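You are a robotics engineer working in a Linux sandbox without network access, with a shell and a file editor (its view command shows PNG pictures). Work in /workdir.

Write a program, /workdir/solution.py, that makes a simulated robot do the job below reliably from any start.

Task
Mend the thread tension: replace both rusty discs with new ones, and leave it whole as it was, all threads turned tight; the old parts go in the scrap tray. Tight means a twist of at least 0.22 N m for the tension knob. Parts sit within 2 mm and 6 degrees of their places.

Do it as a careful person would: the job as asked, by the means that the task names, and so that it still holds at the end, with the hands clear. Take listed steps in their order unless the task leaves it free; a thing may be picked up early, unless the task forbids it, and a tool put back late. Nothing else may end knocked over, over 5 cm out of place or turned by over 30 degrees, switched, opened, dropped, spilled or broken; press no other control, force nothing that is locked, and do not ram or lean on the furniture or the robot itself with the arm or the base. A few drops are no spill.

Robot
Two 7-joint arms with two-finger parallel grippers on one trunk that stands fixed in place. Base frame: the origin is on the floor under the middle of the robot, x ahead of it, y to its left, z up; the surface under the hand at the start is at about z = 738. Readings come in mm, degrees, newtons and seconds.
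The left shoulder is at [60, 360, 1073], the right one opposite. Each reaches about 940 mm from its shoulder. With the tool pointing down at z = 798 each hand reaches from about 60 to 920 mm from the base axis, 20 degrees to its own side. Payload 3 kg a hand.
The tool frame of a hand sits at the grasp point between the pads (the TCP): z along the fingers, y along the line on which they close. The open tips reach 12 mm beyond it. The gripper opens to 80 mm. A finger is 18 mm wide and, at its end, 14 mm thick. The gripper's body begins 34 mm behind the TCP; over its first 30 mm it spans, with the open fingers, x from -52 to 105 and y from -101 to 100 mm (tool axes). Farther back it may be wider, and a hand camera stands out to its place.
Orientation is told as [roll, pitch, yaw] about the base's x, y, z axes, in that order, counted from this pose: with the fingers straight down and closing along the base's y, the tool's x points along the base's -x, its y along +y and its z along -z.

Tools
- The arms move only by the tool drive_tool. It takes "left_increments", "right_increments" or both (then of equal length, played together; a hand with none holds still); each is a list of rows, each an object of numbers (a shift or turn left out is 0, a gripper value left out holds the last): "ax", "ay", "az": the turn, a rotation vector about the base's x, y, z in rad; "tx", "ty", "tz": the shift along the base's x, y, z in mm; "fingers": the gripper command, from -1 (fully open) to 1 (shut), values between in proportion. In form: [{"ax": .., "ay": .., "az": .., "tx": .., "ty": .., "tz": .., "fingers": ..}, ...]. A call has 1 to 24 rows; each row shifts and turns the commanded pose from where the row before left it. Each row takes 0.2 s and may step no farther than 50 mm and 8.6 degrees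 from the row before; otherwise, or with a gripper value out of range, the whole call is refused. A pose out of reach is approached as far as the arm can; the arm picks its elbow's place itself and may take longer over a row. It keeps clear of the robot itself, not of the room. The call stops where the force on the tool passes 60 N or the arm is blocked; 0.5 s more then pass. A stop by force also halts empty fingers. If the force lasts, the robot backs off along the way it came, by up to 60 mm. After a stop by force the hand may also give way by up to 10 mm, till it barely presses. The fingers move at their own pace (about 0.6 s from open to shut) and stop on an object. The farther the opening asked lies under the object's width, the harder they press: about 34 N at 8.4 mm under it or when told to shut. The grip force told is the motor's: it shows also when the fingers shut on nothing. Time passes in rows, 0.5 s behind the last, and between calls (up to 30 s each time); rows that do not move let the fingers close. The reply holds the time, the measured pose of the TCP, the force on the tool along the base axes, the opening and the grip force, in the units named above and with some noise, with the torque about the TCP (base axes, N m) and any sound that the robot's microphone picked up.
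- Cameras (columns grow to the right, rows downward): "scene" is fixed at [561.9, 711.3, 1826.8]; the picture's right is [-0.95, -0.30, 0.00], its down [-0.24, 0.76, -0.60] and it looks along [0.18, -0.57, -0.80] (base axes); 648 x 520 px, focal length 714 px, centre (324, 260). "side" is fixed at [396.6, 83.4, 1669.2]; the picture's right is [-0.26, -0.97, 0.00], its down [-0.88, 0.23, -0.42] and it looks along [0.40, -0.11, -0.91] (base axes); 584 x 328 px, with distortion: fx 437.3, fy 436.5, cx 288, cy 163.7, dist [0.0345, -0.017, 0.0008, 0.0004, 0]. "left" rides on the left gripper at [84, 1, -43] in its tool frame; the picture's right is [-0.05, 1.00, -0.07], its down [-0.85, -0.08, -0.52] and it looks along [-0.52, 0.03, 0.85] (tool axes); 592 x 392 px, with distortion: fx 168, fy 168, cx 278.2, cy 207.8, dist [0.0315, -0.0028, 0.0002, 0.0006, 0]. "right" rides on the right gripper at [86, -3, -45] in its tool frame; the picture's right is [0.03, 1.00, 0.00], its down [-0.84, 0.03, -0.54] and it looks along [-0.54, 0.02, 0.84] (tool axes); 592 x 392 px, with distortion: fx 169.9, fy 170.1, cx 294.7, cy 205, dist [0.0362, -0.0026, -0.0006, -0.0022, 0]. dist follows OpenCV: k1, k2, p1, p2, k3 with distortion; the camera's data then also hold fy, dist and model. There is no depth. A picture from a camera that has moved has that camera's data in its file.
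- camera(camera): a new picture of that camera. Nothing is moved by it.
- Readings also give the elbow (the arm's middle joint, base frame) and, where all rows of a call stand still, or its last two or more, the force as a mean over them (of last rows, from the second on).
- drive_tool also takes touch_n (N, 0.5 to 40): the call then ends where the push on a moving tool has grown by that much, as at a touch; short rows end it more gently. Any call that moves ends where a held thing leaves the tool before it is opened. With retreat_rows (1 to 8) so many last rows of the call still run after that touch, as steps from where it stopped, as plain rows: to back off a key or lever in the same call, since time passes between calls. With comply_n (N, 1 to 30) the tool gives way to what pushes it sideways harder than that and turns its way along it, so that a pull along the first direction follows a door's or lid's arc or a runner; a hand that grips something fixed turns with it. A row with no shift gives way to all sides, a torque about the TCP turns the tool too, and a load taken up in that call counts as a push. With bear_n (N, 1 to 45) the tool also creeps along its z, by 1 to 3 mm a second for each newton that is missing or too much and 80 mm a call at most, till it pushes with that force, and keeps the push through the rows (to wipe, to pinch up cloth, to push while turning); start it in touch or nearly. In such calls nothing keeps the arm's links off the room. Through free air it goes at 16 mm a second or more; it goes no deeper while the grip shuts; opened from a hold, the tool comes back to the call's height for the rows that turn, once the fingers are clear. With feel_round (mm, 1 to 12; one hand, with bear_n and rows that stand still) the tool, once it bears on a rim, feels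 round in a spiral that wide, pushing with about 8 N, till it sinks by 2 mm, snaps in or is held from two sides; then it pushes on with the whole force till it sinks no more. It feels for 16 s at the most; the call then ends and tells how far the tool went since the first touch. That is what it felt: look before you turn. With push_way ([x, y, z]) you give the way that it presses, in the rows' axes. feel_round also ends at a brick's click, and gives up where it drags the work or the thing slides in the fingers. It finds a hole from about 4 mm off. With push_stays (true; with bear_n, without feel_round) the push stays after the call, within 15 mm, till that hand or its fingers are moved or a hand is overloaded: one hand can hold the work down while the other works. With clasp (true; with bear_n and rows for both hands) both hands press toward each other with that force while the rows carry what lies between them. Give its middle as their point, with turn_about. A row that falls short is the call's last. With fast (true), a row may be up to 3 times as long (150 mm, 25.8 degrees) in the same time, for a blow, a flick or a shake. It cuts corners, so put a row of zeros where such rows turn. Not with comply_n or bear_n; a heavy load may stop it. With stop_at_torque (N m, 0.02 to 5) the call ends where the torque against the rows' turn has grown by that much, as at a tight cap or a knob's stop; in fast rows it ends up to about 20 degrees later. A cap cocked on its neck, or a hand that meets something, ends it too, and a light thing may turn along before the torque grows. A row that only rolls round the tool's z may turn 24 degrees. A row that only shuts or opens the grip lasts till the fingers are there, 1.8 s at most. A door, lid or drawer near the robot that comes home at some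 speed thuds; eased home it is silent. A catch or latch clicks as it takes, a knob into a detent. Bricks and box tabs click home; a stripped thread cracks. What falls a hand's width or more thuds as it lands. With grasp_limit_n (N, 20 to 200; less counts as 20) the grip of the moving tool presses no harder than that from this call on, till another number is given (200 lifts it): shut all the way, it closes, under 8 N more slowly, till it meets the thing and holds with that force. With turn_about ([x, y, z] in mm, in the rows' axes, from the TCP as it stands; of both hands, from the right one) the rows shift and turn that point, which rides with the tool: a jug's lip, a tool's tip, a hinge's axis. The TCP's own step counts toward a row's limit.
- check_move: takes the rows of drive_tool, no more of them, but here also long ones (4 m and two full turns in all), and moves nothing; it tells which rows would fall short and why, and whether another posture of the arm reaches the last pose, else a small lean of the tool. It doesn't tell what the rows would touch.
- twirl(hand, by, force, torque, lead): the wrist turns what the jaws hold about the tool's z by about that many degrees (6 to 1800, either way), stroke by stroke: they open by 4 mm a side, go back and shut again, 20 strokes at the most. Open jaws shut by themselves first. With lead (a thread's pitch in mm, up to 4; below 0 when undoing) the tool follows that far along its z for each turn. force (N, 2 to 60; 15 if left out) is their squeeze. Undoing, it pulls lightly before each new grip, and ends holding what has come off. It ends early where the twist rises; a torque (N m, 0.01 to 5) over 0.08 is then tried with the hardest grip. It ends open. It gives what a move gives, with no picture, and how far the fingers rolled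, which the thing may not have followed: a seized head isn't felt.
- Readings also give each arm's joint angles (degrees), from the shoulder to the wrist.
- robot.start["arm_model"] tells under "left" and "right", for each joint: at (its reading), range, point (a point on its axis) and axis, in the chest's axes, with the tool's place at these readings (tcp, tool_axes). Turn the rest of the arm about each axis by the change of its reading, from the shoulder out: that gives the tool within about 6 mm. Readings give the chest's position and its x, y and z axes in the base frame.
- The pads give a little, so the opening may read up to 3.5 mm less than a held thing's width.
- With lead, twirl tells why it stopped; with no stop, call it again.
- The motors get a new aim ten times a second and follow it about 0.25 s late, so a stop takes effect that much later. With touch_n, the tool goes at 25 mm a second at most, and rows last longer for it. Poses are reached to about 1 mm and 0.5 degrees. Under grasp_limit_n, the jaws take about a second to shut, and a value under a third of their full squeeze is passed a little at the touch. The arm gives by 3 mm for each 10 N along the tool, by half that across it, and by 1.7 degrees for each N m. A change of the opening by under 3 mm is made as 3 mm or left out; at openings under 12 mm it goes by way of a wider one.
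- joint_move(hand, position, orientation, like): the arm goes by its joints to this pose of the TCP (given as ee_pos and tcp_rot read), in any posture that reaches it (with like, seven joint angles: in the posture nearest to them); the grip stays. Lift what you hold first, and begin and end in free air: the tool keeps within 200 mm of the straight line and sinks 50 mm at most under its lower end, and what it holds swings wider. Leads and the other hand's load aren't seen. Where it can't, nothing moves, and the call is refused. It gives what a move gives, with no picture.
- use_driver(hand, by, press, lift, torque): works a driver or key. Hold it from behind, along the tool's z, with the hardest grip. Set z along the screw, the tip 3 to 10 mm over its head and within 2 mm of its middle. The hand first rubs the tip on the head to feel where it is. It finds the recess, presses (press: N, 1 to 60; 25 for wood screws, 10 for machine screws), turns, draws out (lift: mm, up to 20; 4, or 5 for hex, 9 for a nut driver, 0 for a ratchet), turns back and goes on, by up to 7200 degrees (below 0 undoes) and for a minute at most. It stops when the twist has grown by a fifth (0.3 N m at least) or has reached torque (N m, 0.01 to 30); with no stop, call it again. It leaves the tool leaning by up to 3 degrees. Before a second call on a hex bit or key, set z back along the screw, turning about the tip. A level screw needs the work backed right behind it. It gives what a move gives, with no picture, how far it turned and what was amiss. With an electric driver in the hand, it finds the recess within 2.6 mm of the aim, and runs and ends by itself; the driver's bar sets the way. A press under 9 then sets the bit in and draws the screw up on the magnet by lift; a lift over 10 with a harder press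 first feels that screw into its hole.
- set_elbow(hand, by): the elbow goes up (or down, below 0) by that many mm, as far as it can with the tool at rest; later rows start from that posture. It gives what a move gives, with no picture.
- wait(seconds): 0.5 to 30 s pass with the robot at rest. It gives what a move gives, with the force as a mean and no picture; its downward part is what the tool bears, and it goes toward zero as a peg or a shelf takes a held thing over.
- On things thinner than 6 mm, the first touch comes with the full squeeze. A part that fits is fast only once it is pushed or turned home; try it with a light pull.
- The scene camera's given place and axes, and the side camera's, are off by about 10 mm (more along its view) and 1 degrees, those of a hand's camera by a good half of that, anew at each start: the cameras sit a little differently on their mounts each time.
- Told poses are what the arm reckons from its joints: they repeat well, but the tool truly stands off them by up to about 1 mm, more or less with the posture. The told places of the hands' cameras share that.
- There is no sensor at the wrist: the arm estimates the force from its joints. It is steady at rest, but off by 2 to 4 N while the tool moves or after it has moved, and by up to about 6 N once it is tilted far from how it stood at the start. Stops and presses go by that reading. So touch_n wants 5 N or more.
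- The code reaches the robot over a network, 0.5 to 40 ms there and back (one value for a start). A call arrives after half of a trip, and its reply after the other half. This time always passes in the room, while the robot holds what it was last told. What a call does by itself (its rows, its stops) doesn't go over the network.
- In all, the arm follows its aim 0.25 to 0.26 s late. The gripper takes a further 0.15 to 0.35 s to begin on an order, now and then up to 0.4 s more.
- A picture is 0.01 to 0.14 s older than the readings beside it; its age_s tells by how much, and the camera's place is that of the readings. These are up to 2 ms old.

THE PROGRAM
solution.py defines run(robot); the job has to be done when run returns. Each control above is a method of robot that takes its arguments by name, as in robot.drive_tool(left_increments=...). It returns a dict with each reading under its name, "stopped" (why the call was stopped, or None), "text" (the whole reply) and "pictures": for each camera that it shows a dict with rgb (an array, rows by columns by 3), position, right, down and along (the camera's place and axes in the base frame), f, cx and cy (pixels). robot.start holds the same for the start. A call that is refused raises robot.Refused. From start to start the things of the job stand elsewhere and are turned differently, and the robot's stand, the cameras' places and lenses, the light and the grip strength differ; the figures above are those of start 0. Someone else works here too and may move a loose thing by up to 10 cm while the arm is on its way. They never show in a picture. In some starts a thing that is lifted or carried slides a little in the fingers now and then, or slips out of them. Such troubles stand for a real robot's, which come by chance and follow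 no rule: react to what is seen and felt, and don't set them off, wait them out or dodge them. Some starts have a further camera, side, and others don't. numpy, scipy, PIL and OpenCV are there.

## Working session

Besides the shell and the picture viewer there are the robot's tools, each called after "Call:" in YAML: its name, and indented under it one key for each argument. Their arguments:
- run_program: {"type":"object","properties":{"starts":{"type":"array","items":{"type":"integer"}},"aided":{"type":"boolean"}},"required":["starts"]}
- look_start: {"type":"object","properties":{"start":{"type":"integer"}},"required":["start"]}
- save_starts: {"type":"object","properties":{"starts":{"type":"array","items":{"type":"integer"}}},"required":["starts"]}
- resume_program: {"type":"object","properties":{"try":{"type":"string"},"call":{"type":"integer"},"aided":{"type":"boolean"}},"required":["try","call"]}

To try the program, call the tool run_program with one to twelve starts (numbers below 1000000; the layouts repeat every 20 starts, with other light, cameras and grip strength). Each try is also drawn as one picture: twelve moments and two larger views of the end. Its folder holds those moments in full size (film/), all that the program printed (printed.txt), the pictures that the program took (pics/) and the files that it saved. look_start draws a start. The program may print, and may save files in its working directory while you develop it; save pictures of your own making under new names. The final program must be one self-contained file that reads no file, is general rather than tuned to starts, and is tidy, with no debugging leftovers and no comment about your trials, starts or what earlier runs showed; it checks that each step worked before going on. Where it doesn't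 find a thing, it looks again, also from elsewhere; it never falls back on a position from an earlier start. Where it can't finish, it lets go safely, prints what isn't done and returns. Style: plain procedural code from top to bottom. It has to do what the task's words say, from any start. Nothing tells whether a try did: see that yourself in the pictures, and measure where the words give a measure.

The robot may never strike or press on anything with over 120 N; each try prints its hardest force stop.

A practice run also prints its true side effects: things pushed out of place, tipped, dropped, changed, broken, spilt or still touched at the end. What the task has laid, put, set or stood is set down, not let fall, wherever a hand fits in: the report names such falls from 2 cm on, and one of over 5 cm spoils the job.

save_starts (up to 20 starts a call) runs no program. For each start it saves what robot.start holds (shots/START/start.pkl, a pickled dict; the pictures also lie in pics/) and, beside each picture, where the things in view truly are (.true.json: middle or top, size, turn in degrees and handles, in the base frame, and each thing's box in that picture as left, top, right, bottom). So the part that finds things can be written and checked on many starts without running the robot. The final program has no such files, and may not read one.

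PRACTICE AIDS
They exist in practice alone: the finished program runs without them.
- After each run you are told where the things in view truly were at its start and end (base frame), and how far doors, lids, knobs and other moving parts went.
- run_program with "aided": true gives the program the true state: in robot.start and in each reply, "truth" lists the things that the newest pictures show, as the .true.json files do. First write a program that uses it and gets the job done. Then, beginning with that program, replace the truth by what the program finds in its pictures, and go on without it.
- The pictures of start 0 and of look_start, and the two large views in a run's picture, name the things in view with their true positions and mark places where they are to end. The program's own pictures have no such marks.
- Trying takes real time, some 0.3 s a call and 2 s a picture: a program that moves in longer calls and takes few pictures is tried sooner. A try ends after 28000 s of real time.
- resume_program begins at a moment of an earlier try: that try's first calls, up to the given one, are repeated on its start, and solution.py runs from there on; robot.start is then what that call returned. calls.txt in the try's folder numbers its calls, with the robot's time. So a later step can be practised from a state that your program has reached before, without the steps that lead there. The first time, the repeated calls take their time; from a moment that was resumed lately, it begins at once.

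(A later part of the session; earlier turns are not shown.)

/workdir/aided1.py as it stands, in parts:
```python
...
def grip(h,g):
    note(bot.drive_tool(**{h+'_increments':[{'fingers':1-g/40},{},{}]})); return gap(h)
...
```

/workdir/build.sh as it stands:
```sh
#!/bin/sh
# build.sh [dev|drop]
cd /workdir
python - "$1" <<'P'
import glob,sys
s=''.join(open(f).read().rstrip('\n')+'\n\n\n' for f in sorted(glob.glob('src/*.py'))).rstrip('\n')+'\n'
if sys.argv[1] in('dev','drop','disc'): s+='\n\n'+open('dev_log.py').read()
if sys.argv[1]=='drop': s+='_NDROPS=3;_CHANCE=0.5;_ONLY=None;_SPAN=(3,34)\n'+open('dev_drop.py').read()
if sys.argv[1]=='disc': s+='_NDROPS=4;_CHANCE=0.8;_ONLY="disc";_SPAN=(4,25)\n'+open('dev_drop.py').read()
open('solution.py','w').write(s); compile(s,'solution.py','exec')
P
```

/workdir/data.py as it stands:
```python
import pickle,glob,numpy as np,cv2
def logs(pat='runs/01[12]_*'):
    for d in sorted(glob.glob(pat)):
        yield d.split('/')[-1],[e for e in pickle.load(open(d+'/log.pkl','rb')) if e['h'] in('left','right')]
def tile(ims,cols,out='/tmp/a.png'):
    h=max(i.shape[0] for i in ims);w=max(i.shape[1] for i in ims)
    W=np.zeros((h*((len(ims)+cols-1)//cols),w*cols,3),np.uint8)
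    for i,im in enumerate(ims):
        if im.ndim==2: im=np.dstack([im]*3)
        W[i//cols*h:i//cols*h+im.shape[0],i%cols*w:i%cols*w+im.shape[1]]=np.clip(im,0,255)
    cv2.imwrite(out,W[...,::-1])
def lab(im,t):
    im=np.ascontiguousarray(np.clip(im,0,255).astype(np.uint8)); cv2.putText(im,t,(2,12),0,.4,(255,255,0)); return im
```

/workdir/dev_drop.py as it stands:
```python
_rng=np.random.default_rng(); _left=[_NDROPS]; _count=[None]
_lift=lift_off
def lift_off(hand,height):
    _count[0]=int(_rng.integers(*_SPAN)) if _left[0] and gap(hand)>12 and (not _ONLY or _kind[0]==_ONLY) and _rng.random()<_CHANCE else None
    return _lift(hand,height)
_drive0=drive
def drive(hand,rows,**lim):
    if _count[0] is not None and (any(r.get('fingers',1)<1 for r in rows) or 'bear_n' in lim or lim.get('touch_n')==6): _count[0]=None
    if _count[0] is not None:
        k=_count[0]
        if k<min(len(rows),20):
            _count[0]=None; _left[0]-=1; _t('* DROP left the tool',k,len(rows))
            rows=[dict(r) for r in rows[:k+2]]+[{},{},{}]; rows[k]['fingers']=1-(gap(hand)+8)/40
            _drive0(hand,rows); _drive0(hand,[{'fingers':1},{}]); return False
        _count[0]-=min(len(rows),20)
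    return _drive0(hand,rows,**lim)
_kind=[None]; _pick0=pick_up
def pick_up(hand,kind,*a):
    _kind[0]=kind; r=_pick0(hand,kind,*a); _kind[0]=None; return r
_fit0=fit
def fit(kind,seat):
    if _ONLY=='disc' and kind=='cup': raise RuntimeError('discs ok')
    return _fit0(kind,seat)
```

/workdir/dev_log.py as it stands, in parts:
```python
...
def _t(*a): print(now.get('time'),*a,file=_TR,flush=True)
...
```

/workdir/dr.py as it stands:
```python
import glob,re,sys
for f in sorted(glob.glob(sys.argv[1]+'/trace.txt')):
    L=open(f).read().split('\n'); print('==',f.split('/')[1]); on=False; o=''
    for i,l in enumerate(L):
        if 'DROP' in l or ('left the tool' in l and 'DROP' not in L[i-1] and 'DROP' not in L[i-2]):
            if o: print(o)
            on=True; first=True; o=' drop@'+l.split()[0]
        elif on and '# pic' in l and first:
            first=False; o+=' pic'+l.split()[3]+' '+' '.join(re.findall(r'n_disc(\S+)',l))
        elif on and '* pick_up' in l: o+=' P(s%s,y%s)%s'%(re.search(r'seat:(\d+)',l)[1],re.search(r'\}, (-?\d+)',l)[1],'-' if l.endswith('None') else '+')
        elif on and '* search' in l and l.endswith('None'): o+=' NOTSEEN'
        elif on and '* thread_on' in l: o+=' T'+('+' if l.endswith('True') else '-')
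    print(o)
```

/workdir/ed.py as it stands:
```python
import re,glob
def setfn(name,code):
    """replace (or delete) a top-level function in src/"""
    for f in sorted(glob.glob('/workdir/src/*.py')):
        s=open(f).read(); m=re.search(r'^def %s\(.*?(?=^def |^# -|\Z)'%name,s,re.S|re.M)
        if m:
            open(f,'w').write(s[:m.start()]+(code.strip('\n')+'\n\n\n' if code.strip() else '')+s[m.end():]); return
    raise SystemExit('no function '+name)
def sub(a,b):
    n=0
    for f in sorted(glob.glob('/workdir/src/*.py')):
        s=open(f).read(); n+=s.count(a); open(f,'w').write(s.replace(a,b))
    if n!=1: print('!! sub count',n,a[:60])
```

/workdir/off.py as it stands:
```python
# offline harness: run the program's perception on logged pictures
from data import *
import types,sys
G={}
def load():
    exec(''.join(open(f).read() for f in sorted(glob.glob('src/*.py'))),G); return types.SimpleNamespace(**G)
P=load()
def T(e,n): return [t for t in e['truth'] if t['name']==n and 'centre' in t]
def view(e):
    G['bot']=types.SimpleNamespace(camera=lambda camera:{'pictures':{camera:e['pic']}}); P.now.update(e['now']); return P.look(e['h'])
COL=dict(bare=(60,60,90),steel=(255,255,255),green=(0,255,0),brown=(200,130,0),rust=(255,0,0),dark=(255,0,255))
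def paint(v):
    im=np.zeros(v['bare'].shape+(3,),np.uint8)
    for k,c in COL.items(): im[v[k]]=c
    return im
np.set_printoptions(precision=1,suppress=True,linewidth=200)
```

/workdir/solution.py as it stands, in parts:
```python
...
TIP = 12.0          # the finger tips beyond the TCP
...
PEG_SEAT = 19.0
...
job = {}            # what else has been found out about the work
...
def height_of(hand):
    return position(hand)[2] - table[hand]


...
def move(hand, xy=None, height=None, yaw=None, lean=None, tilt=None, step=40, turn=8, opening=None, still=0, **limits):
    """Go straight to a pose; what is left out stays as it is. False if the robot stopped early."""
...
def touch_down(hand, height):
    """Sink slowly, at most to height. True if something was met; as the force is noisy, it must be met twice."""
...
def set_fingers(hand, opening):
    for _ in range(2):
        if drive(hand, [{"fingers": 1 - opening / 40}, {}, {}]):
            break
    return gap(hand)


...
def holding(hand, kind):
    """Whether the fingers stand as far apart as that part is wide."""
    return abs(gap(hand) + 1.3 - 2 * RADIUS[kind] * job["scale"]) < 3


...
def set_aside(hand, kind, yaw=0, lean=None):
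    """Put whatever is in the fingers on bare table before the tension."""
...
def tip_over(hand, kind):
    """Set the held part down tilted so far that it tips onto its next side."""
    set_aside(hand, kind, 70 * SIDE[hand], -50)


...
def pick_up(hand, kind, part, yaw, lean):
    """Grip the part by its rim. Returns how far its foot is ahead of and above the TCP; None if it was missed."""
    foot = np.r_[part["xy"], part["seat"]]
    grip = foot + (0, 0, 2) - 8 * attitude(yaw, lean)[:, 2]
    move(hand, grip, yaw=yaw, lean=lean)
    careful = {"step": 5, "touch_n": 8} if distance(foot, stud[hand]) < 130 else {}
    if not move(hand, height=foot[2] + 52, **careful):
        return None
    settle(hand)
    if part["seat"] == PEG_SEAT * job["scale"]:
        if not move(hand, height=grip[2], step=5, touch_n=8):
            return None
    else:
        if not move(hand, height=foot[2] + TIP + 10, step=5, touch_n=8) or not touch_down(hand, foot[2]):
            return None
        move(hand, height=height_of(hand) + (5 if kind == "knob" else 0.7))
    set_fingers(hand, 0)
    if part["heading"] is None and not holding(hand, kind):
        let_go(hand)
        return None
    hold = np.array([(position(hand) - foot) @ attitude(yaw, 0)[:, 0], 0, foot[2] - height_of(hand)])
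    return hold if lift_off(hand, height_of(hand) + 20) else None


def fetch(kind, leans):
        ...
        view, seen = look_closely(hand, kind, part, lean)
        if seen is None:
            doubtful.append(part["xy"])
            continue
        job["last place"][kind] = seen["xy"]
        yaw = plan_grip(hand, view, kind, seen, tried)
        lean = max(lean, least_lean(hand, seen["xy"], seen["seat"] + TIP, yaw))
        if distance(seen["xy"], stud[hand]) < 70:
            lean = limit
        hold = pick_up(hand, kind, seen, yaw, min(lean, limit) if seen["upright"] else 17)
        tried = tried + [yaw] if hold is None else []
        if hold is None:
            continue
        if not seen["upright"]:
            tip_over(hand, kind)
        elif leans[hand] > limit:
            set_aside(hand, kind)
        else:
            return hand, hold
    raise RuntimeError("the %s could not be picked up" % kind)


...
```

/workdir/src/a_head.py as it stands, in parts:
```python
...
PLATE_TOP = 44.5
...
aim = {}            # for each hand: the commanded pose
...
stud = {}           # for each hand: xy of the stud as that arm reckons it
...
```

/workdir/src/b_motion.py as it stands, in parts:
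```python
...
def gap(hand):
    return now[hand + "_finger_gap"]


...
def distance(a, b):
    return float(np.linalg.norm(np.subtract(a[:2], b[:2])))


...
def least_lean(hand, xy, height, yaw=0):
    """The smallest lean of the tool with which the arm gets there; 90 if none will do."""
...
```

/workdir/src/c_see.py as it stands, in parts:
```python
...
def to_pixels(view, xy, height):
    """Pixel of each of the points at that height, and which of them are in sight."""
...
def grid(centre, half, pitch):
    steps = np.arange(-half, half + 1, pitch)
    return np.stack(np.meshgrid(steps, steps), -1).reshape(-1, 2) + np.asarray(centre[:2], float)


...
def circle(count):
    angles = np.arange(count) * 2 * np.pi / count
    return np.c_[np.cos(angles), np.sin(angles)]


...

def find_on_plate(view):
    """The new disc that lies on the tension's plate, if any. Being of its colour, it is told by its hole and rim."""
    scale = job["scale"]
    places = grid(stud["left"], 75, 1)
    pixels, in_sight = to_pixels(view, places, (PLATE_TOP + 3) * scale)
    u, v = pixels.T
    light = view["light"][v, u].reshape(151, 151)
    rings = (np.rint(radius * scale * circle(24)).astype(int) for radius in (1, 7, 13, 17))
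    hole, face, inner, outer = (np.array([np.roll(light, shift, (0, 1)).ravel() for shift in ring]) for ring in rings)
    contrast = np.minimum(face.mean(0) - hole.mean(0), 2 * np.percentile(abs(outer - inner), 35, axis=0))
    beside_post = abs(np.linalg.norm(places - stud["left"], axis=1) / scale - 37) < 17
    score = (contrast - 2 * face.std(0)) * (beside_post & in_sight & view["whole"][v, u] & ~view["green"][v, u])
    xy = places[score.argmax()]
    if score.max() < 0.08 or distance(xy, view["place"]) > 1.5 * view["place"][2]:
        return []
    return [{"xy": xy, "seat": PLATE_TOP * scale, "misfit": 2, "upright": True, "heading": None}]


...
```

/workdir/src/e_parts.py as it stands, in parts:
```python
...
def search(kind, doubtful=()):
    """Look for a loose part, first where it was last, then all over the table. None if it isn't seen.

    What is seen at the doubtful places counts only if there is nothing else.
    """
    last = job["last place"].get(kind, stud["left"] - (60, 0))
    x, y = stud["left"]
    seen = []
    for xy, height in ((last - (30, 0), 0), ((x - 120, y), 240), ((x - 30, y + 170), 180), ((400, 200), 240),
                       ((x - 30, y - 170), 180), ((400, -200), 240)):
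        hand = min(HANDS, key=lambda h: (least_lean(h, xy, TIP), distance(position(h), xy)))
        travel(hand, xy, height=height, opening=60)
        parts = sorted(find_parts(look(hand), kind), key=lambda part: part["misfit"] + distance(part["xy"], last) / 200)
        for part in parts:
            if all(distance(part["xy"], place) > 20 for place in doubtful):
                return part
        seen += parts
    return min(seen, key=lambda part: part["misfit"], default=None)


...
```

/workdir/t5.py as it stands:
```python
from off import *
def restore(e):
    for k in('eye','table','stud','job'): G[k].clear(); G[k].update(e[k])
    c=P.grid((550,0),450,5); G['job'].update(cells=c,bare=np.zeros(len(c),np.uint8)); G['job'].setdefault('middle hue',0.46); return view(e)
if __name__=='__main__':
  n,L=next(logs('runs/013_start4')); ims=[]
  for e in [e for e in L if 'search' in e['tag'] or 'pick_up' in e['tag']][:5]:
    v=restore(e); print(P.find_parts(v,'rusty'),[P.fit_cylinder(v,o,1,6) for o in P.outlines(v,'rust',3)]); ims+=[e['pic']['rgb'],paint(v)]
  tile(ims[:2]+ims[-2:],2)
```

```bash
cd /workdir && python - <<'P'
from ed import *
sub('''    if part["seat"] == PEG_SEAT * job["scale"]:
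        if not move(hand, height=grip[2], step=5, touch_n=8):
            return None
    else:
        if not move(hand, height=foot[2] + TIP + 10, step=5, touch_n=8) or not touch_down(hand, foot[2]):
            return None
        move(hand, height=height_of(hand) + (5 if kind == "knob" else 0.7))
    set_fingers(hand, 0)
    if part["heading"] is None and not holding(hand, kind):
''','''    on_peg = part["seat"] == PEG_SEAT * job["scale"]
    if not move(hand, height=grip[2] if on_peg else foot[2] + TIP + 10, step=5, touch_n=8):
        return None
    if not on_peg:
        touched = touch_down(hand, foot[2] + TIP - 5)  # the fingers may pass beside the plate or the board
        move(hand, height=(height_of(hand) if touched else foot[2] + TIP + lean / 8) + (5 if kind == "knob" else 0.7))
    set_fingers(hand, 0)
    if (part["heading"] is None or kind == "disc") and not holding(hand, kind):
''')
sub('''            lean = limit
''','''            lean = max(lean, 13)
''')
sub('''        if not seen["upright"]:
            tip_over(hand, kind)
        elif leans[hand] > limit:
            set_aside(hand, kind)
        else:
            return hand, hold
''','''        if seen["upright"] and leans[hand] <= limit:
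            return hand, hold
        if seen["upright"] or kind == "disc":
            set_aside(hand, kind)
        else:
            tip_over(hand, kind)
''')
P
sed -i 's/_NDROPS=4;_CHANCE=0.8;_ONLY="disc";_SPAN=(4,25)/_NDROPS=5;_CHANCE=0.85;_ONLY="disc";_SPAN=(8,23)/' build.sh; ./build.sh disc; grep -c "_SPAN=(8,23)" solution.py
```

```text
1
```

Call:
run_program:
  starts: [228,229,230,231,232,233,234,235]
  aided: true

```text
start 228: the program ran to its end; ended at 761 s after 420 calls; force stops 0; side effects: none; picture: runs/048_start228/film.png
truly, at the start (base frame, mm): tension disc middle [803.0, -117.0, 770.0], turned -132.0 degrees; tension disc middle [781.0, -186.0, 770.0], turned 68.0 degrees; spring cup middle [721.0, 28.0, 822.0], turned -79.0 degrees; tension spring middle [721.0, 28.0, 835.0], turned -79.0 degrees; tension knob middle [721.0, 28.0, 860.0], turned -79.0 degrees; rusty disc middle [721.0, 28.0, 811.0], turned -79.0 degrees; rusty disc middle [721.0, 28.0, 815.0], turned -79.0 degrees; scrap tray top [739.0, 283.0, 751.0], turned -56.0 degrees; scrap tray middle [739.0, 283.0, 759.0], turned -56.0 degrees
truly, at the end (base frame, mm): tension disc middle [722.0, 28.0, 811.0], turned 147.0 degrees; tension disc middle [722.0, 28.0, 815.0], turned -23.0 degrees; spring cup middle [540.0, 25.0, 752.0], turned -80.0 degrees; tension spring middle [540.0, 25.0, 765.0], turned -78.0 degrees; tension knob middle [541.0, 106.0, 759.0], turned 15.0 degrees; rusty disc middle [744.0, 279.0, 753.0], turned -78.0 degrees; rusty disc middle [746.0, 279.0, 757.0], turned -80.0 degrees; scrap tray top [740.0, 282.0, 751.0], turned -56.0 degrees
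Stopped: discs ok
Not done: the tension is not whole and tight with two new discs.

start 229: the program ran to its end; ended at 503 s after 293 calls; force stops 0; side effects: none; picture: runs/048_start229/film.png
truly, at the start (base frame, mm): tension disc middle [654.0, 55.0, 761.0], turned 69.0 degrees; tension disc middle [628.0, -9.0, 761.0], turned 82.0 degrees; spring cup middle [714.0, 165.0, 810.0], turned -78.0 degrees; tension spring middle [714.0, 165.0, 823.0], turned -78.0 degrees; tension knob middle [714.0, 165.0, 847.0], turned -36.0 degrees; rusty disc middle [714.0, 165.0, 800.0], turned -78.0 degrees; rusty disc middle [714.0, 165.0, 804.0], turned -78.0 degrees; scrap tray top [600.0, 322.0, 743.0], turned -104.0 degrees; scrap tray middle [600.0, 322.0, 751.0], turned -104.0 degrees; peg board middle [641.0, 23.0, 753.0], turned -111.0 degrees; leaflet middle [932.0, 217.0, 878.0], turned -66.0 degrees
truly, at the end (base frame, mm): tension disc middle [715.0, 165.0, 800.0], turned 72.0 degrees; tension disc middle [715.0, 165.0, 804.0], turned 78.0 degrees; spring cup middle [534.0, 160.0, 744.0], turned -78.0 degrees; tension spring middle [535.0, 160.0, 756.0], turned -78.0 degrees; tension knob middle [516.0, 225.0, 751.0], turned 55.0 degrees; rusty disc middle [604.0, 322.0, 749.0], turned -78.0 degrees; scrap tray top [601.0, 322.0, 743.0], turned -104.0 degrees; scrap tray middle [601.0, 322.0, 751.0], turned -104.0 degrees
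Stopped: discs ok
Not done: the tension is not whole and tight with two new discs.

start 230: the program ran to its end; ended at 463 s after 265 calls; force stops 0; side effects: none; picture: runs/048_start230/film.png
truly, at the start (base frame, mm): tension disc middle [824.0, -113.0, 771.0], turned -81.0 degrees; tension disc middle [826.0, -181.0, 771.0], turned -97.0 degrees; spring cup middle [748.0, 55.0, 821.0], turned -79.0 degrees; tension spring middle [748.0, 55.0, 833.0], turned -79.0 degrees; tension knob middle [748.0, 55.0, 858.0], turned 55.0 degrees; rusty disc middle [748.0, 55.0, 810.0], turned -79.0 degrees; rusty disc middle [748.0, 55.0, 814.0], turned -79.0 degrees; scrap tray top [654.0, 241.0, 753.0], turned -65.0 degrees; scrap tray middle [654.0, 241.0, 762.0], turned -65.0 degrees; peg board middle [825.0, -147.0, 763.0], turned -89.0 degrees
truly, at the end (base frame, mm): tension disc middle [748.0, 55.0, 810.0], turned -82.0 degrees; tension disc middle [748.0, 55.0, 814.0], turned -86.0 degrees; spring cup middle [570.0, 55.0, 754.0], turned -79.0 degrees; tension spring middle [570.0, 55.0, 766.0], turned -79.0 degrees; tension knob middle [571.0, 135.0, 761.0], turned -34.0 degrees; rusty disc middle [659.0, 240.0, 755.0], turned -80.0 degrees; rusty disc middle [660.0, 240.0, 759.0], turned -79.0 degrees; scrap tray top [655.0, 240.0, 753.0], turned -65.0 degrees; scrap tray middle [655.0, 240.0, 762.0], turned -65.0 degrees
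Stopped: discs ok
Not done: the tension is not whole and tight with two new discs.

start 231: the program ran to its end; ended at 841 s after 504 calls; force stops 0; side effects: none; picture: runs/048_start231/film.png
truly, at the start (base frame, mm): tension disc middle [791.0, -107.0, 761.0], turned 67.0 degrees; tension disc middle [773.0, -179.0, 761.0], turned 73.0 degrees; spring cup middle [783.0, 101.0, 814.0], turned -86.0 degrees; tension spring middle [783.0, 101.0, 828.0], turned -86.0 degrees; tension knob middle [783.0, 101.0, 854.0], turned -86.0 degrees; rusty disc middle [783.0, 101.0, 803.0], turned -86.0 degrees; rusty disc middle [783.0, 101.0, 807.0], turned -86.0 degrees; scrap tray top [652.0, 355.0, 741.0], turned -81.0 degrees; scrap tray middle [652.0, 355.0, 749.0], turned -81.0 degrees
truly, at the end (base frame, mm): tension disc middle [783.0, 100.0, 807.0], turned 111.0 degrees; tension disc middle [783.0, 100.0, 803.0], turned 72.0 degrees; spring cup middle [606.0, 99.0, 742.0], turned -80.0 degrees; tension spring middle [606.0, 99.0, 755.0], turned -82.0 degrees; tension knob middle [604.0, 178.0, 749.0], turned -168.0 degrees; rusty disc middle [655.0, 352.0, 743.0], turned -85.0 degrees; rusty disc middle [655.0, 352.0, 747.0], turned -85.0 degrees; scrap tray top [653.0, 355.0, 741.0], turned -81.0 degrees; scrap tray middle [653.0, 355.0, 749.0], turned -81.0 degrees
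Stopped: discs ok
Not done: the tension is not whole and tight with two new discs.

start 232: the program ran to its end; ended at 441 s after 257 calls; force stops 0; side effects: none; picture: runs/048_start232/film.png
truly, at the start (base frame, mm): tension disc middle [582.0, -275.0, 756.0], turned -78.0 degrees; tension disc middle [610.0, -338.0, 756.0], turned 131.0 degrees; spring cup middle [659.0, -77.0, 805.0], turned -94.0 degrees; tension spring middle [659.0, -77.0, 817.0], turned -94.0 degrees; tension knob middle [659.0, -77.0, 842.0], turned -48.0 degrees; rusty disc middle [659.0, -77.0, 795.0], turned -94.0 degrees; rusty disc middle [659.0, -77.0, 799.0], turned -94.0 degrees; scrap tray top [610.0, 115.0, 738.0], turned -132.0 degrees; peg board middle [596.0, -307.0, 748.0], turned -66.0 degrees; scrap tray middle [610.0, 115.0, 746.0], turned -132.0 degrees; leaflet middle [833.0, -22.0, 864.0], turned -93.0 degrees
truly, at the end (base frame, mm): tension disc middle [659.0, -76.0, 795.0], turned -86.0 degrees; tension disc middle [659.0, -76.0, 799.0], turned 128.0 degrees; spring cup middle [480.0, -79.0, 738.0], turned -94.0 degrees; tension spring middle [479.0, -79.0, 751.0], turned -94.0 degrees; tension knob middle [478.0, 1.0, 745.0], turned -136.0 degrees; rusty disc middle [617.0, 114.0, 740.0], turned -94.0 degrees; rusty disc middle [617.0, 115.0, 744.0], turned -94.0 degrees; scrap tray top [611.0, 116.0, 738.0], turned -132.0 degrees; peg board middle [596.0, -307.0, 748.0], turned -66.0 degrees
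Stopped: discs ok
Not done: the tension is not whole and tight with two new discs.

start 233: the program ran to its end; ended at 591 s after 354 calls; force stops 0; side effects: none; picture: runs/048_start233/film.png
truly, at the start (base frame, mm): tension disc middle [770.0, -170.0, 759.0], turned -79.0 degrees; tension disc middle [762.0, -237.0, 759.0], turned -99.0 degrees; spring cup middle [767.0, -58.0, 808.0], turned -92.0 degrees; tension spring middle [767.0, -58.0, 821.0], turned -92.0 degrees; tension knob middle [767.0, -58.0, 844.0], turned -92.0 degrees; rusty disc middle [767.0, -58.0, 798.0], turned -92.0 degrees; rusty disc middle [767.0, -58.0, 802.0], turned -92.0 degrees; scrap tray top [655.0, 173.0, 742.0], turned -65.0 degrees; scrap tray middle [655.0, 173.0, 750.0], turned -65.0 degrees; peg board middle [766.0, -203.0, 751.0], turned -97.0 degrees
truly, at the end (base frame, mm): 
Stopped: discs ok
Not done: the tension is not whole and tight with two new discs.

start 234: the program ran to its end; ended at 683 s after 410 calls; force stops 0; side effects: none; picture: runs/048_start234/film.png
truly, at the start (base frame, mm): tension disc middle [590.0, -239.0, 761.0], turned -129.0 degrees; tension disc middle [556.0, -301.0, 761.0], turned 86.0 degrees; spring cup middle [616.0, 23.0, 813.0], turned -89.0 degrees; tension spring middle [616.0, 23.0, 825.0], turned -89.0 degrees; tension knob middle [616.0, 23.0, 852.0], turned 58.0 degrees; rusty disc middle [616.0, 23.0, 802.0], turned -89.0 degrees; rusty disc middle [616.0, 23.0, 806.0], turned -89.0 degrees; scrap tray top [481.0, 229.0, 742.0], turned -58.0 degrees; peg board middle [573.0, -270.0, 753.0], turned -118.0 degrees; scrap tray middle [481.0, 229.0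, 751.0], turned -58.0 degrees; leaflet middle [821.0, -75.0, 881.0], turned -81.0 degrees
truly, at the end (base frame, mm): tension disc middle [616.0, 22.0, 802.0], turned -119.0 degrees; tension disc middle [616.0, 22.0, 806.0], turned 157.0 degrees; spring cup middle [547.0, 23.0, 743.0], turned -90.0 degrees; tension spring middle [475.0, 134.0, 749.0], turned -79.0 degrees; tension knob middle [434.0, 105.0, 750.0], turned 150.0 degrees; rusty disc middle [485.0, 228.0, 745.0], turned -89.0 degrees; rusty disc middle [486.0, 228.0, 749.0], turned -87.0 degrees; scrap tray top [481.0, 229.0, 742.0], turned -58.0 degrees; scrap tray middle [481.0, 229.0, 751.0], turned -58.0 degrees; peg board middle [573.0, -270.0, 753.0], turned -118.0 degrees
Stopped: discs ok
Not done: the tension is not whole and tight with two new discs.

start 235: the program ran to its end; ended at 652 s after 450 calls; force stops 0; side effects: none; picture: runs/048_start235/film.png
truly, at the start (base frame, mm): tension disc middle [719.0, -237.0, 770.0], turned -79.0 degrees; tension disc middle [735.0, -299.0, 770.0], turned 94.0 degrees; spring cup middle [637.0, -71.0, 817.0], turned -87.0 degrees; tension spring middle [637.0, -71.0, 828.0], turned -87.0 degrees; tension knob middle [637.0, -71.0, 852.0], turned 59.0 degrees; rusty disc middle [637.0, -71.0, 811.0], turned -87.0 degrees; scrap tray top [549.0, 189.0, 753.0], turned -122.0 degrees; scrap tray middle [549.0, 189.0, 762.0], turned -122.0 degrees; peg board middle [727.0, -268.0, 763.0], turned -76.0 degrees
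truly, at the end (base frame, mm): tension disc middle [637.0, -71.0, 807.0], turned -81.0 degrees; tension disc middle [653.0, -111.0, 795.0], turned 94.0 degrees; spring cup middle [455.0, -70.0, 754.0], turned -86.0 degrees; tension spring middle [455.0, -70.0, 765.0], turned -86.0 degrees; tension knob middle [454.0, 19.0, 760.0], turned 130.0 degrees; rusty disc middle [556.0, 190.0, 759.0], turned -86.0 degrees; scrap tray top [550.0, 191.0, 753.0], turned -122.0 degrees; scrap tray middle [550.0, 191.0, 762.0], turned -122.0 degrees
Stopped: the disc could not be picked up
Not done: the tension is not whole and tight with two new discs.
```

```bash
cd /workdir && python dr.py 'runs/048*'
```

```text
== 048_start228
 drop@374.6 pic21 [803,-119,770] [730,-3,798] P(s20,y0)+
 drop@428.2 pic23 [769,-60,749] [730,-3,798] P(s0,y90)+
 drop@483.5 pic25 [770,-59,749] [730,-3,798] P(s0,y90)+
 drop@539.8 pic27 [771,-57,749] [730,-3,798] P(s0,y90)+
 drop@597.8 pic29 [772,-57,749] [730,-3,798] P(s0,y90)+ T+ P(s48,y90)+ T+
== 048_start229
 drop@359.1 pic21 [653,54,761] [630,-9,761] P(s19,y0)+ T+ P(s19,y0)+
 drop@438.9 pic25 [715,165,800] [630,-11,761] P(s19,y0)+
 drop@477.4 T-
== 048_start230
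 drop@371.9 pic26 [748,55,810] [824,-182,771] P(s19,y0)+ T+
== 048_start231
 drop@367.9 pic21 [792,-108,761] [773,-179,761] P(s21,y0)+ P(s0,y0)+
 drop@431.1 pic26 [546,140,739] [773,-180,761] P(s21,y0)+ P(s0,y0)+
 drop@520.7 pic31 [546,140,739] [565,57,739] P(s0,y0)+ T+ P(s0,y0)+
 drop@645.3 pic37 [602,132,739] [783,100,803] P(s0,y-40)+
 drop@709.2 pic42 [602,131,739] [783,100,803] P(s0,y-40)+ T+
== 048_start232
 drop@333.4 pic21 [659,-76,795] [610,-338,756] P(s19,y0)+
 drop@369.7 pic23 [659,-76,795] [610,-338,756] P(s19,y0)+ T+
== 048_start233
 drop@358.3 pic21 [769,-169,759] [762,-237,759] P(s19,y0)+ T+ P(s19,y0)+
 drop@436.3 pic25  P(s0,y0)+
 drop@476.7 pic27 [768,-58,798] [719,-153,740]180 P(s0,y10)+
 drop@516.9 pic29  P(s0,y10)+ T+
== 048_start234
 drop@232.6 pic10 [590,-239,761] [556,-301,761] NOTSEEN P(s20,y0)+
 drop@328.1 pic20 [590,-239,761] [557,-302,761] P(s20,y0)+
 drop@374.2 pic22 [603,-114,741] [557,-302,761] P(s20,y0)+
 drop@421.2 pic24 [603,-114,741] [529,-217,741] P(s0,y0)+
 drop@479.5 pic26 [603,-114,741] [557,-134,741] P(s0,y0)+
 drop@532.0 pic28 [603,-114,741] [580,-74,741] P(s0,y-10)+ T+ P(s0,y30)+ T+
== 048_start235
 drop@162.3 pic10 [719,-237,770] [735,-299,770] NOTSEEN P(s18,y0)+
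 drop@308.2 pic21 [719,-237,770] [653,-111,795] P(s18,y0)+ T+
```

```bash
cd /workdir && grep "search\|find_parts\|# pic" runs/048_start235/trace.txt | grep '\*\|#' | sed -n '38,52p' | cut -c1-150; cat > t27.py <<'P'
from t5 import *
import sys
_,L=next(logs(sys.argv[1])); ims=[]
for i in map(int,sys.argv[2:]):
    e=L[i]; v=restore(e); s=P.job['scale']
    px,ok=P.to_pixels(v,P.grid(P.stud['left'],75,1),(P.PLATE_TOP+3)*s)
    r=(e['pic']['rgb'][px[:,1],px[:,0]]*(0.5+0.5*(ok&v['whole'][px[:,1],px[:,0]]))[:,None]).reshape(151,151,3)
    ims+=[e['pic']['rgb'],cv2.resize(r,(392,392),interpolation=cv2.INTER_NEAREST)]
tile(ims,2)
P
python t27.py runs/048_start235 23 24
```

```text
378.7 * find_parts ({view}, disc) -> ({xy:[ 656.5 -111.5] seat:43.68 misfit:2 upright:True heading:None})
378.7 * search (disc, ()) -> {xy:[ 656.5 -111.5] seat:43.68 misfit:2 upright:True heading:None}
381.9 # pic 24 right look_closely<fetch<fit n_disc[637,-71,807] n_disc[653,-111,795] ng_cup[455,-70,754] spring[455,-70,765] n_knob[454,19,760] y_disc
381.9 * find_parts ({view}, disc) -> ()
384.8 # pic 25 right search<fetch<fit n_disc[637,-71,807] n_disc[653,-111,795] ng_cup[455,-70,754] spring[455,-70,765] n_knob[454,19,760] y_disc[556,1
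384.8 * find_parts ({view}, disc) -> ({xy:[ 654.5 -109.5] seat:43.68 misfit:2 upright:True heading:None})
387.6 # pic 26 right search<fetch<fit n_disc[637,-71,807] n_disc[653,-111,795] ng_cup[455,-70,754] spring[455,-70,765] n_knob[454,19,760] y_disc[556,1
387.6 * find_parts ({view}, disc) -> ({xy:[457.3  23.7] seat:0 misfit:1.8584417 upright:True heading:None})
387.6 * search (disc, ([ 656.5 -111.5])) -> {xy:[457.3  23.7] seat:0 misfit:1.8584417 upright:True heading:None}
390.8 # pic 27 right look_closely<fetch<fit n_disc[637,-71,807] n_disc[653,-111,795] ng_cup[455,-70,754] spring[455,-70,765] n_knob[454,19,760] y_disc
390.8 * find_parts ({view}, disc) -> ()
395.0 # pic 28 right search<fetch<fit n_disc[637,-71,807] n_disc[653,-111,795] ng_cup[455,-70,754] spring[455,-70,765] n_knob[454,19,760] y_disc[556,1
395.0 * find_parts ({view}, disc) -> ({xy:[ 654.5 -109.5] seat:43.68 misfit:2 upright:True heading:None})
397.9 # pic 29 right search<fetch<fit n_disc[637,-71,807] n_disc[653,-111,795] ng_cup[455,-70,754] spring[455,-70,765] n_knob[454,19,760] y_disc[556,1
397.9 * find_parts ({view}, disc) -> ()
```

View /tmp/a.png

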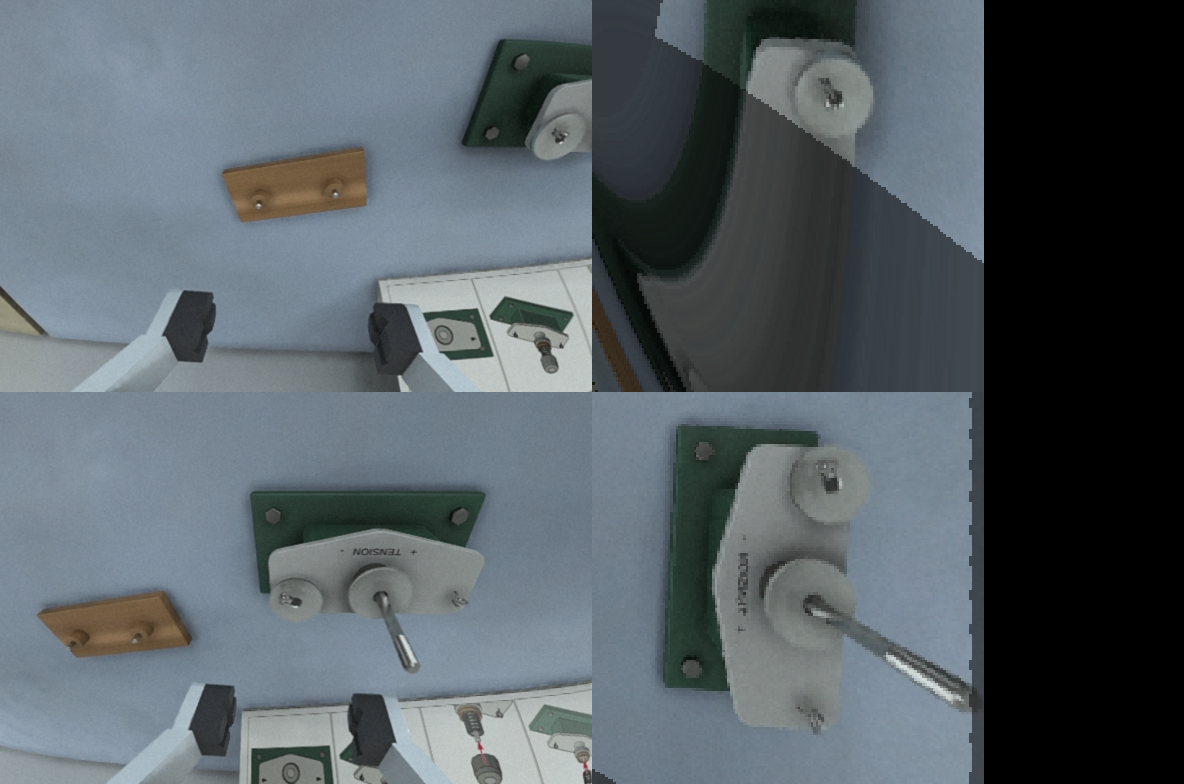

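```bash
cd /workdir && cat > t28.py <<'P'
from t5 import *
import sys,multiprocessing as mp
def f(d):
    n,L=next(logs(d)); o=[]
    known=[(i,t) for i,e in enumerate(L) if e['stud'] for t in T(e,'tension disc') if 40<(t['centre'][2]-e['table'][e['h']])/e['job']['scale']<50]
    for i,e in enumerate(L[:40]):
        if not e['stud'] or not e['tag'].endswith('fetch<fit'): continue
        v=restore(e); s=P.job['scale']; pl=P.grid(P.stud['left'],75,1)
        px,ok=P.to_pixels(v,pl,(P.PLATE_TOP+3)*s); u,w=px.T
        ok&=(abs(np.linalg.norm(pl-P.stud['left'],axis=1)/s-37)<17)&v['whole'][w,u]&~v['green'][w,u]&(np.linalg.norm(pl-v['place'][:2],axis=1)<1.5*v['place'][2])
        t=None
        if known and i>=known[0][0] and (i<=known[-1][0] or '047' in n): t=np.array(known[0][1]['centre'][:2])-P.stud['left']
        if ok.any(): o.append((n[9:],i,e['tag'][:4],s,v['light'][w,u].reshape(151,151),ok,t,P.distance(v['place'],P.stud['left']),v['place'][2]))
    return o
with mp.Pool(6) as p: D=sum(p.map(f,sorted(glob.glob('runs/04[789]*')+glob.glob('runs/033*')+glob.glob('runs/02[2369]*'))),[])
pickle.dump(D,open('/tmp/plate.pkl','wb')); print(len(D))
P
python t28.py; cat > t29.py <<'P'
from off import *
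D=pickle.load(open('/tmp/plate.pkl','rb')); pl=P.grid((0,0),75,1)
def rings(light,s,radii): return [np.array([np.roll(light,k,(0,1)).ravel() for k in np.rint(r*s*P.circle(24)).astype(int)]) for r in radii]
def A(light,s):
    hole,face,a,b=rings(light,s,(1,7,13,17))
    return np.minimum(face.mean(0)-hole.mean(0),2*np.percentile(abs(a-b),35,axis=0))-2*face.std(0)
def B(light,s,k=2,q=50,w=2,fr=10,radii=(13,15,17)):
    hole,face,*rim=rings(light,s,(1,fr)+radii)
    return np.minimum(face.mean(0)-hole.mean(0),k*np.percentile(np.ptp(rim,axis=0),q,axis=0))-w*face.std(0)
import multiprocessing as mp
V={'A':A,'B':B,'Bk3':lambda l,s:B(l,s,k=3),'Bk4':lambda l,s:B(l,s,k=4,w=3),'Bk4q35':lambda l,s:B(l,s,k=4,w=3,q=35),'Bk6':lambda l,s:B(l,s,k=6,w=4,radii=(13,14.5,16,17.5))}
def ev(name):
    pos=[];neg=[]
    for n,i,tag,s,light,ok,t,dist,h in D:
        sc=V[name](light,s)*ok; k=sc.argmax(); m=round(float(sc[k]),2)
        if t is not None and P.distance(pl[k],t)<6: pos.append((tag,n,m))
        else: neg.append((m,n,i))
    return name,'look',sorted({(n,m) for g,n,m in pos if g=='look'}),'sear',np.percentile([m for g,n,m in pos if g=='sear'],[10,25,50]).round(2).tolist(),len(pos),'neg',sorted(neg)[-4:]
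with mp.Pool(6) as p:
    for r in p.map(ev,V): print(*r)
P
python t29.py
```

```text
299
A look [('220', 0.08), ('220', 0.2), ('228', 0.16), ('228', 0.18), ('228', 0.19), ('228', 0.2), ('228', 0.28)] sear [0.08, 0.18, 0.23] 39 neg [(0.12, '97', 25), (0.14, '93', 21), (0.19, '97', 23), (0.2, '228', 31)]
B look [('220', 0.27), ('220', 0.28), ('228', 0.27), ('228', 0.29), ('228', 0.34), ('228', 0.36), ('235', 0.15)] sear [0.08, 0.21, 0.28] 41 neg [(0.37, '105', 19), (0.42, '65', 19), (0.43, '105', 21), (0.47, '228', 25)]
Bk3 look [('220', 0.45), ('220', 0.49), ('228', 0.47), ('228', 0.48), ('228', 0.49), ('228', 0.55), ('235', 0.24), ('235', 0.3)] sear [0.16, 0.27, 0.44] 45 neg [(0.4, '228', 22), (0.42, '65', 19), (0.43, '105', 21), (0.52, '105', 19)]
Bk4 look [('220', 0.53), ('220', 0.59), ('228', 0.48), ('228', 0.5), ('228', 0.52), ('228', 0.54), ('235', 0.21), ('235', 0.3)] sear [0.15, 0.3, 0.43] 43 neg [(0.32, '65', 21), (0.34, '228', 22), (0.4, '105', 19), (0.42, '225', 28)]
Bk4q35 look [('220', 0.24), ('220', 0.45), ('228', 0.39), ('228', 0.43), ('228', 0.48), ('228', 0.5), ('235', 0.0)] sear [0.11, 0.19, 0.36] 44 neg [(0.19, '84', 21), (0.21, '97', 23), (0.24, '93', 21), (0.25, '65', 21)]
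Bk6 look [('220', 0.55), ('220', 0.62), ('228', 0.41), ('228', 0.44), ('228', 0.46), ('235', 0.37), ('235', 0.41)] sear [0.16, 0.27, 0.42] 42 neg [(0.38, '225', 28), (0.38, '90', 24), (0.43, '68', 21), (0.46, '110', 21)]
```

```bash
cd /workdir && cat > t30.py <<'P'
exec(open('t29.py').read().split('import multi')[0])
R=[]
for n,i,tag,s,light,ok,t,dist,h in D:
    sc=B(light,s,k=4,w=3)*ok; k=sc.argmax(); m=float(sc[k])
    if not(t is not None and P.distance(pl[k],t)<6): R.append((m,n,i,k,light,ok,dist/h))
ims=[]
for m,n,i,k,light,ok,r in sorted(R,key=lambda x:-x[0])[:12]:
    im=cv2.resize(np.dstack([np.exp(light)*120]*3),None,fx=2,fy=2); im=lab(im,f'{n} {i} {m:.2f} r{r:.2f}')
    cv2.circle(im,(int(k%151*2),int(k//151*2)),32,(255,0,0)); ims.append(im)
tile(ims,4)
P
python t30.py
```

```text
(no output)
```

View /tmp/a.png

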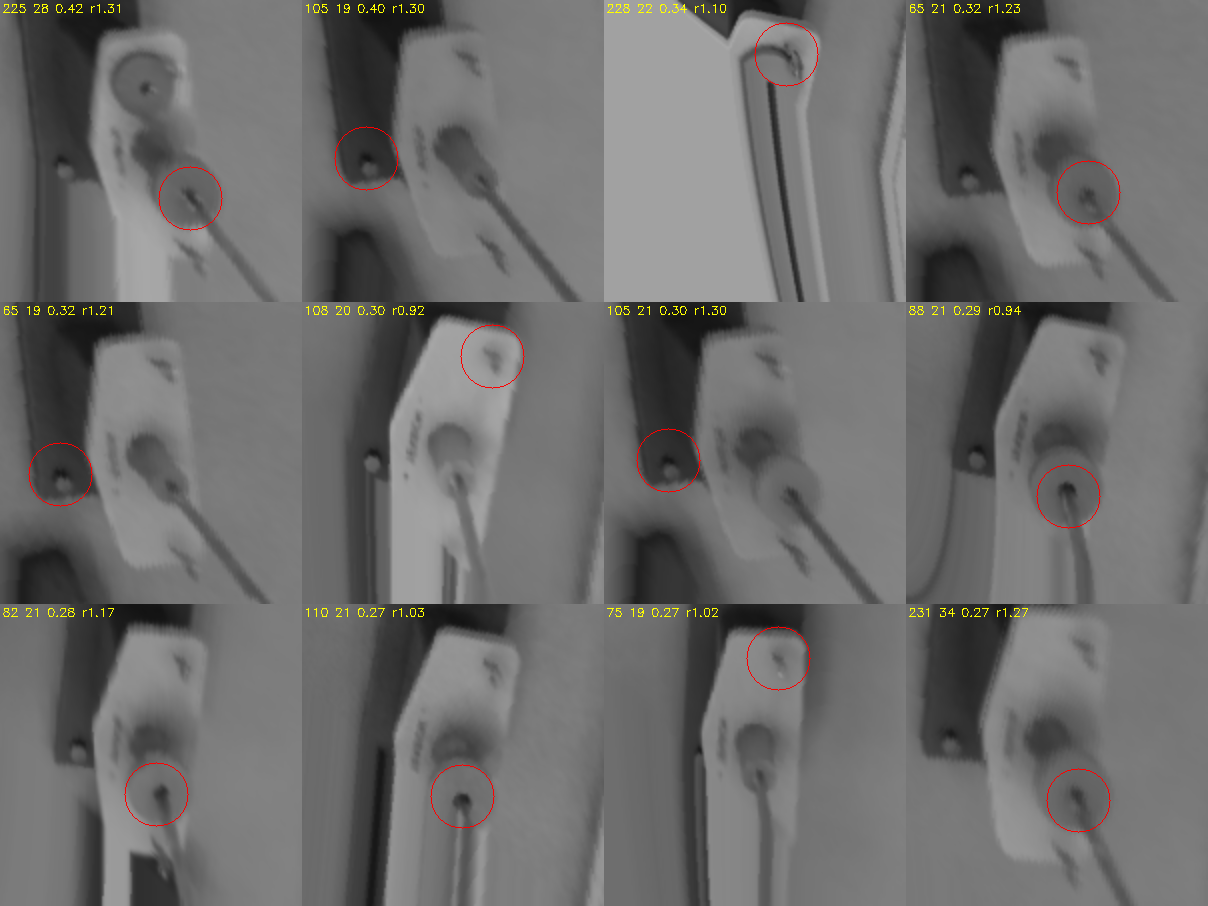

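```bash
cd /workdir && python - <<'P'
from ed import *
setfn('find_on_plate','''
def find_on_plate(view):
    """A new disc on the tension's plate. Being of its colour, it is told by its hole and rim, seen from above."""
    scale = job["scale"]
    places = grid(stud["left"], 75, 1)
    pixels, in_sight = to_pixels(view, places, (PLATE_TOP + 3) * scale)
    light = view["light"][pixels[:, 1], pixels[:, 0]].reshape(151, 151)
    rings = (np.rint(radius * scale * circle(24)).astype(int) for radius in (1, 10, 13, 15, 17))
    hole, face, *rim = (np.array([np.roll(light, shift, (0, 1)).ravel() for shift in ring]) for ring in rings)
    score = np.minimum(face.mean(0) - hole.mean(0), 4 * np.median(np.ptp(rim, axis=0), axis=0)) - 3 * face.std(0)
    beside_post = abs(np.linalg.norm(places - stud["left"], axis=1) / scale - 36) < 16
    steep = np.linalg.norm(places - view["place"][:2], axis=1) < 0.65 * view["place"][2]
    score *= in_sight & beside_post & steep & (face.mean(0) > -0.6)
    part = {"xy": places[score.argmax()], "seat": PLATE_TOP * scale, "misfit": 2, "upright": True, "heading": None}
    return [part] if score.max() > 0.15 else []
''')
sub('''((x - 30, y - 170), 180), ((400, -200), 240)):''','''((x - 30, y - 170), 180), ((400, -200), 240), ((x, y), 0)):''')
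s=open('dev_drop.py').read()
s+='''_carry0=carry
def carry(hand,kind,xy,*a,**k):
    if kind=='disc' and _left[0] and distance(xy,stud[hand])<1 and _AIM:
        _count[0]=None; _left[0]-=1
        if _rng.random()<0.5:
            b=job['base']; u=max(b[1]-b[0],b[2]-b[1],key=np.linalg.norm); u=u/np.linalg.norm(u)
            to=stud[hand]+u*_rng.choice([-1,1])*_rng.uniform(10,45)+_rng.uniform(-10,10,2)
        else:
            b=job['board']; to=b.mean(0)+(b[1]-b[0])*_rng.uniform(-.5,.5)+(b[2]-b[1])*_rng.uniform(-.5,.5)
        if least_lean(hand,to,150)<=aim[hand]['lean']:
            _carry0(hand,kind,to,*a,**k); _t('* DROP left the tool'); set_fingers(hand,gap(hand)+8); set_fingers(hand,0); return False
        _left[0]+=1
    return _carry0(hand,kind,xy,*a,**k)
'''
open('dev_drop.py','w').write(s)
s=open('build.sh').read()
s=s.replace('_ONLY=None;','_ONLY=None;_AIM=0;').replace('_NDROPS=5;_CHANCE=0.85;','_NDROPS=5;_CHANCE=0;_AIM=1;')
open('build.sh','w').write(s)
P
./build.sh disc
```

```text
(no output)
```

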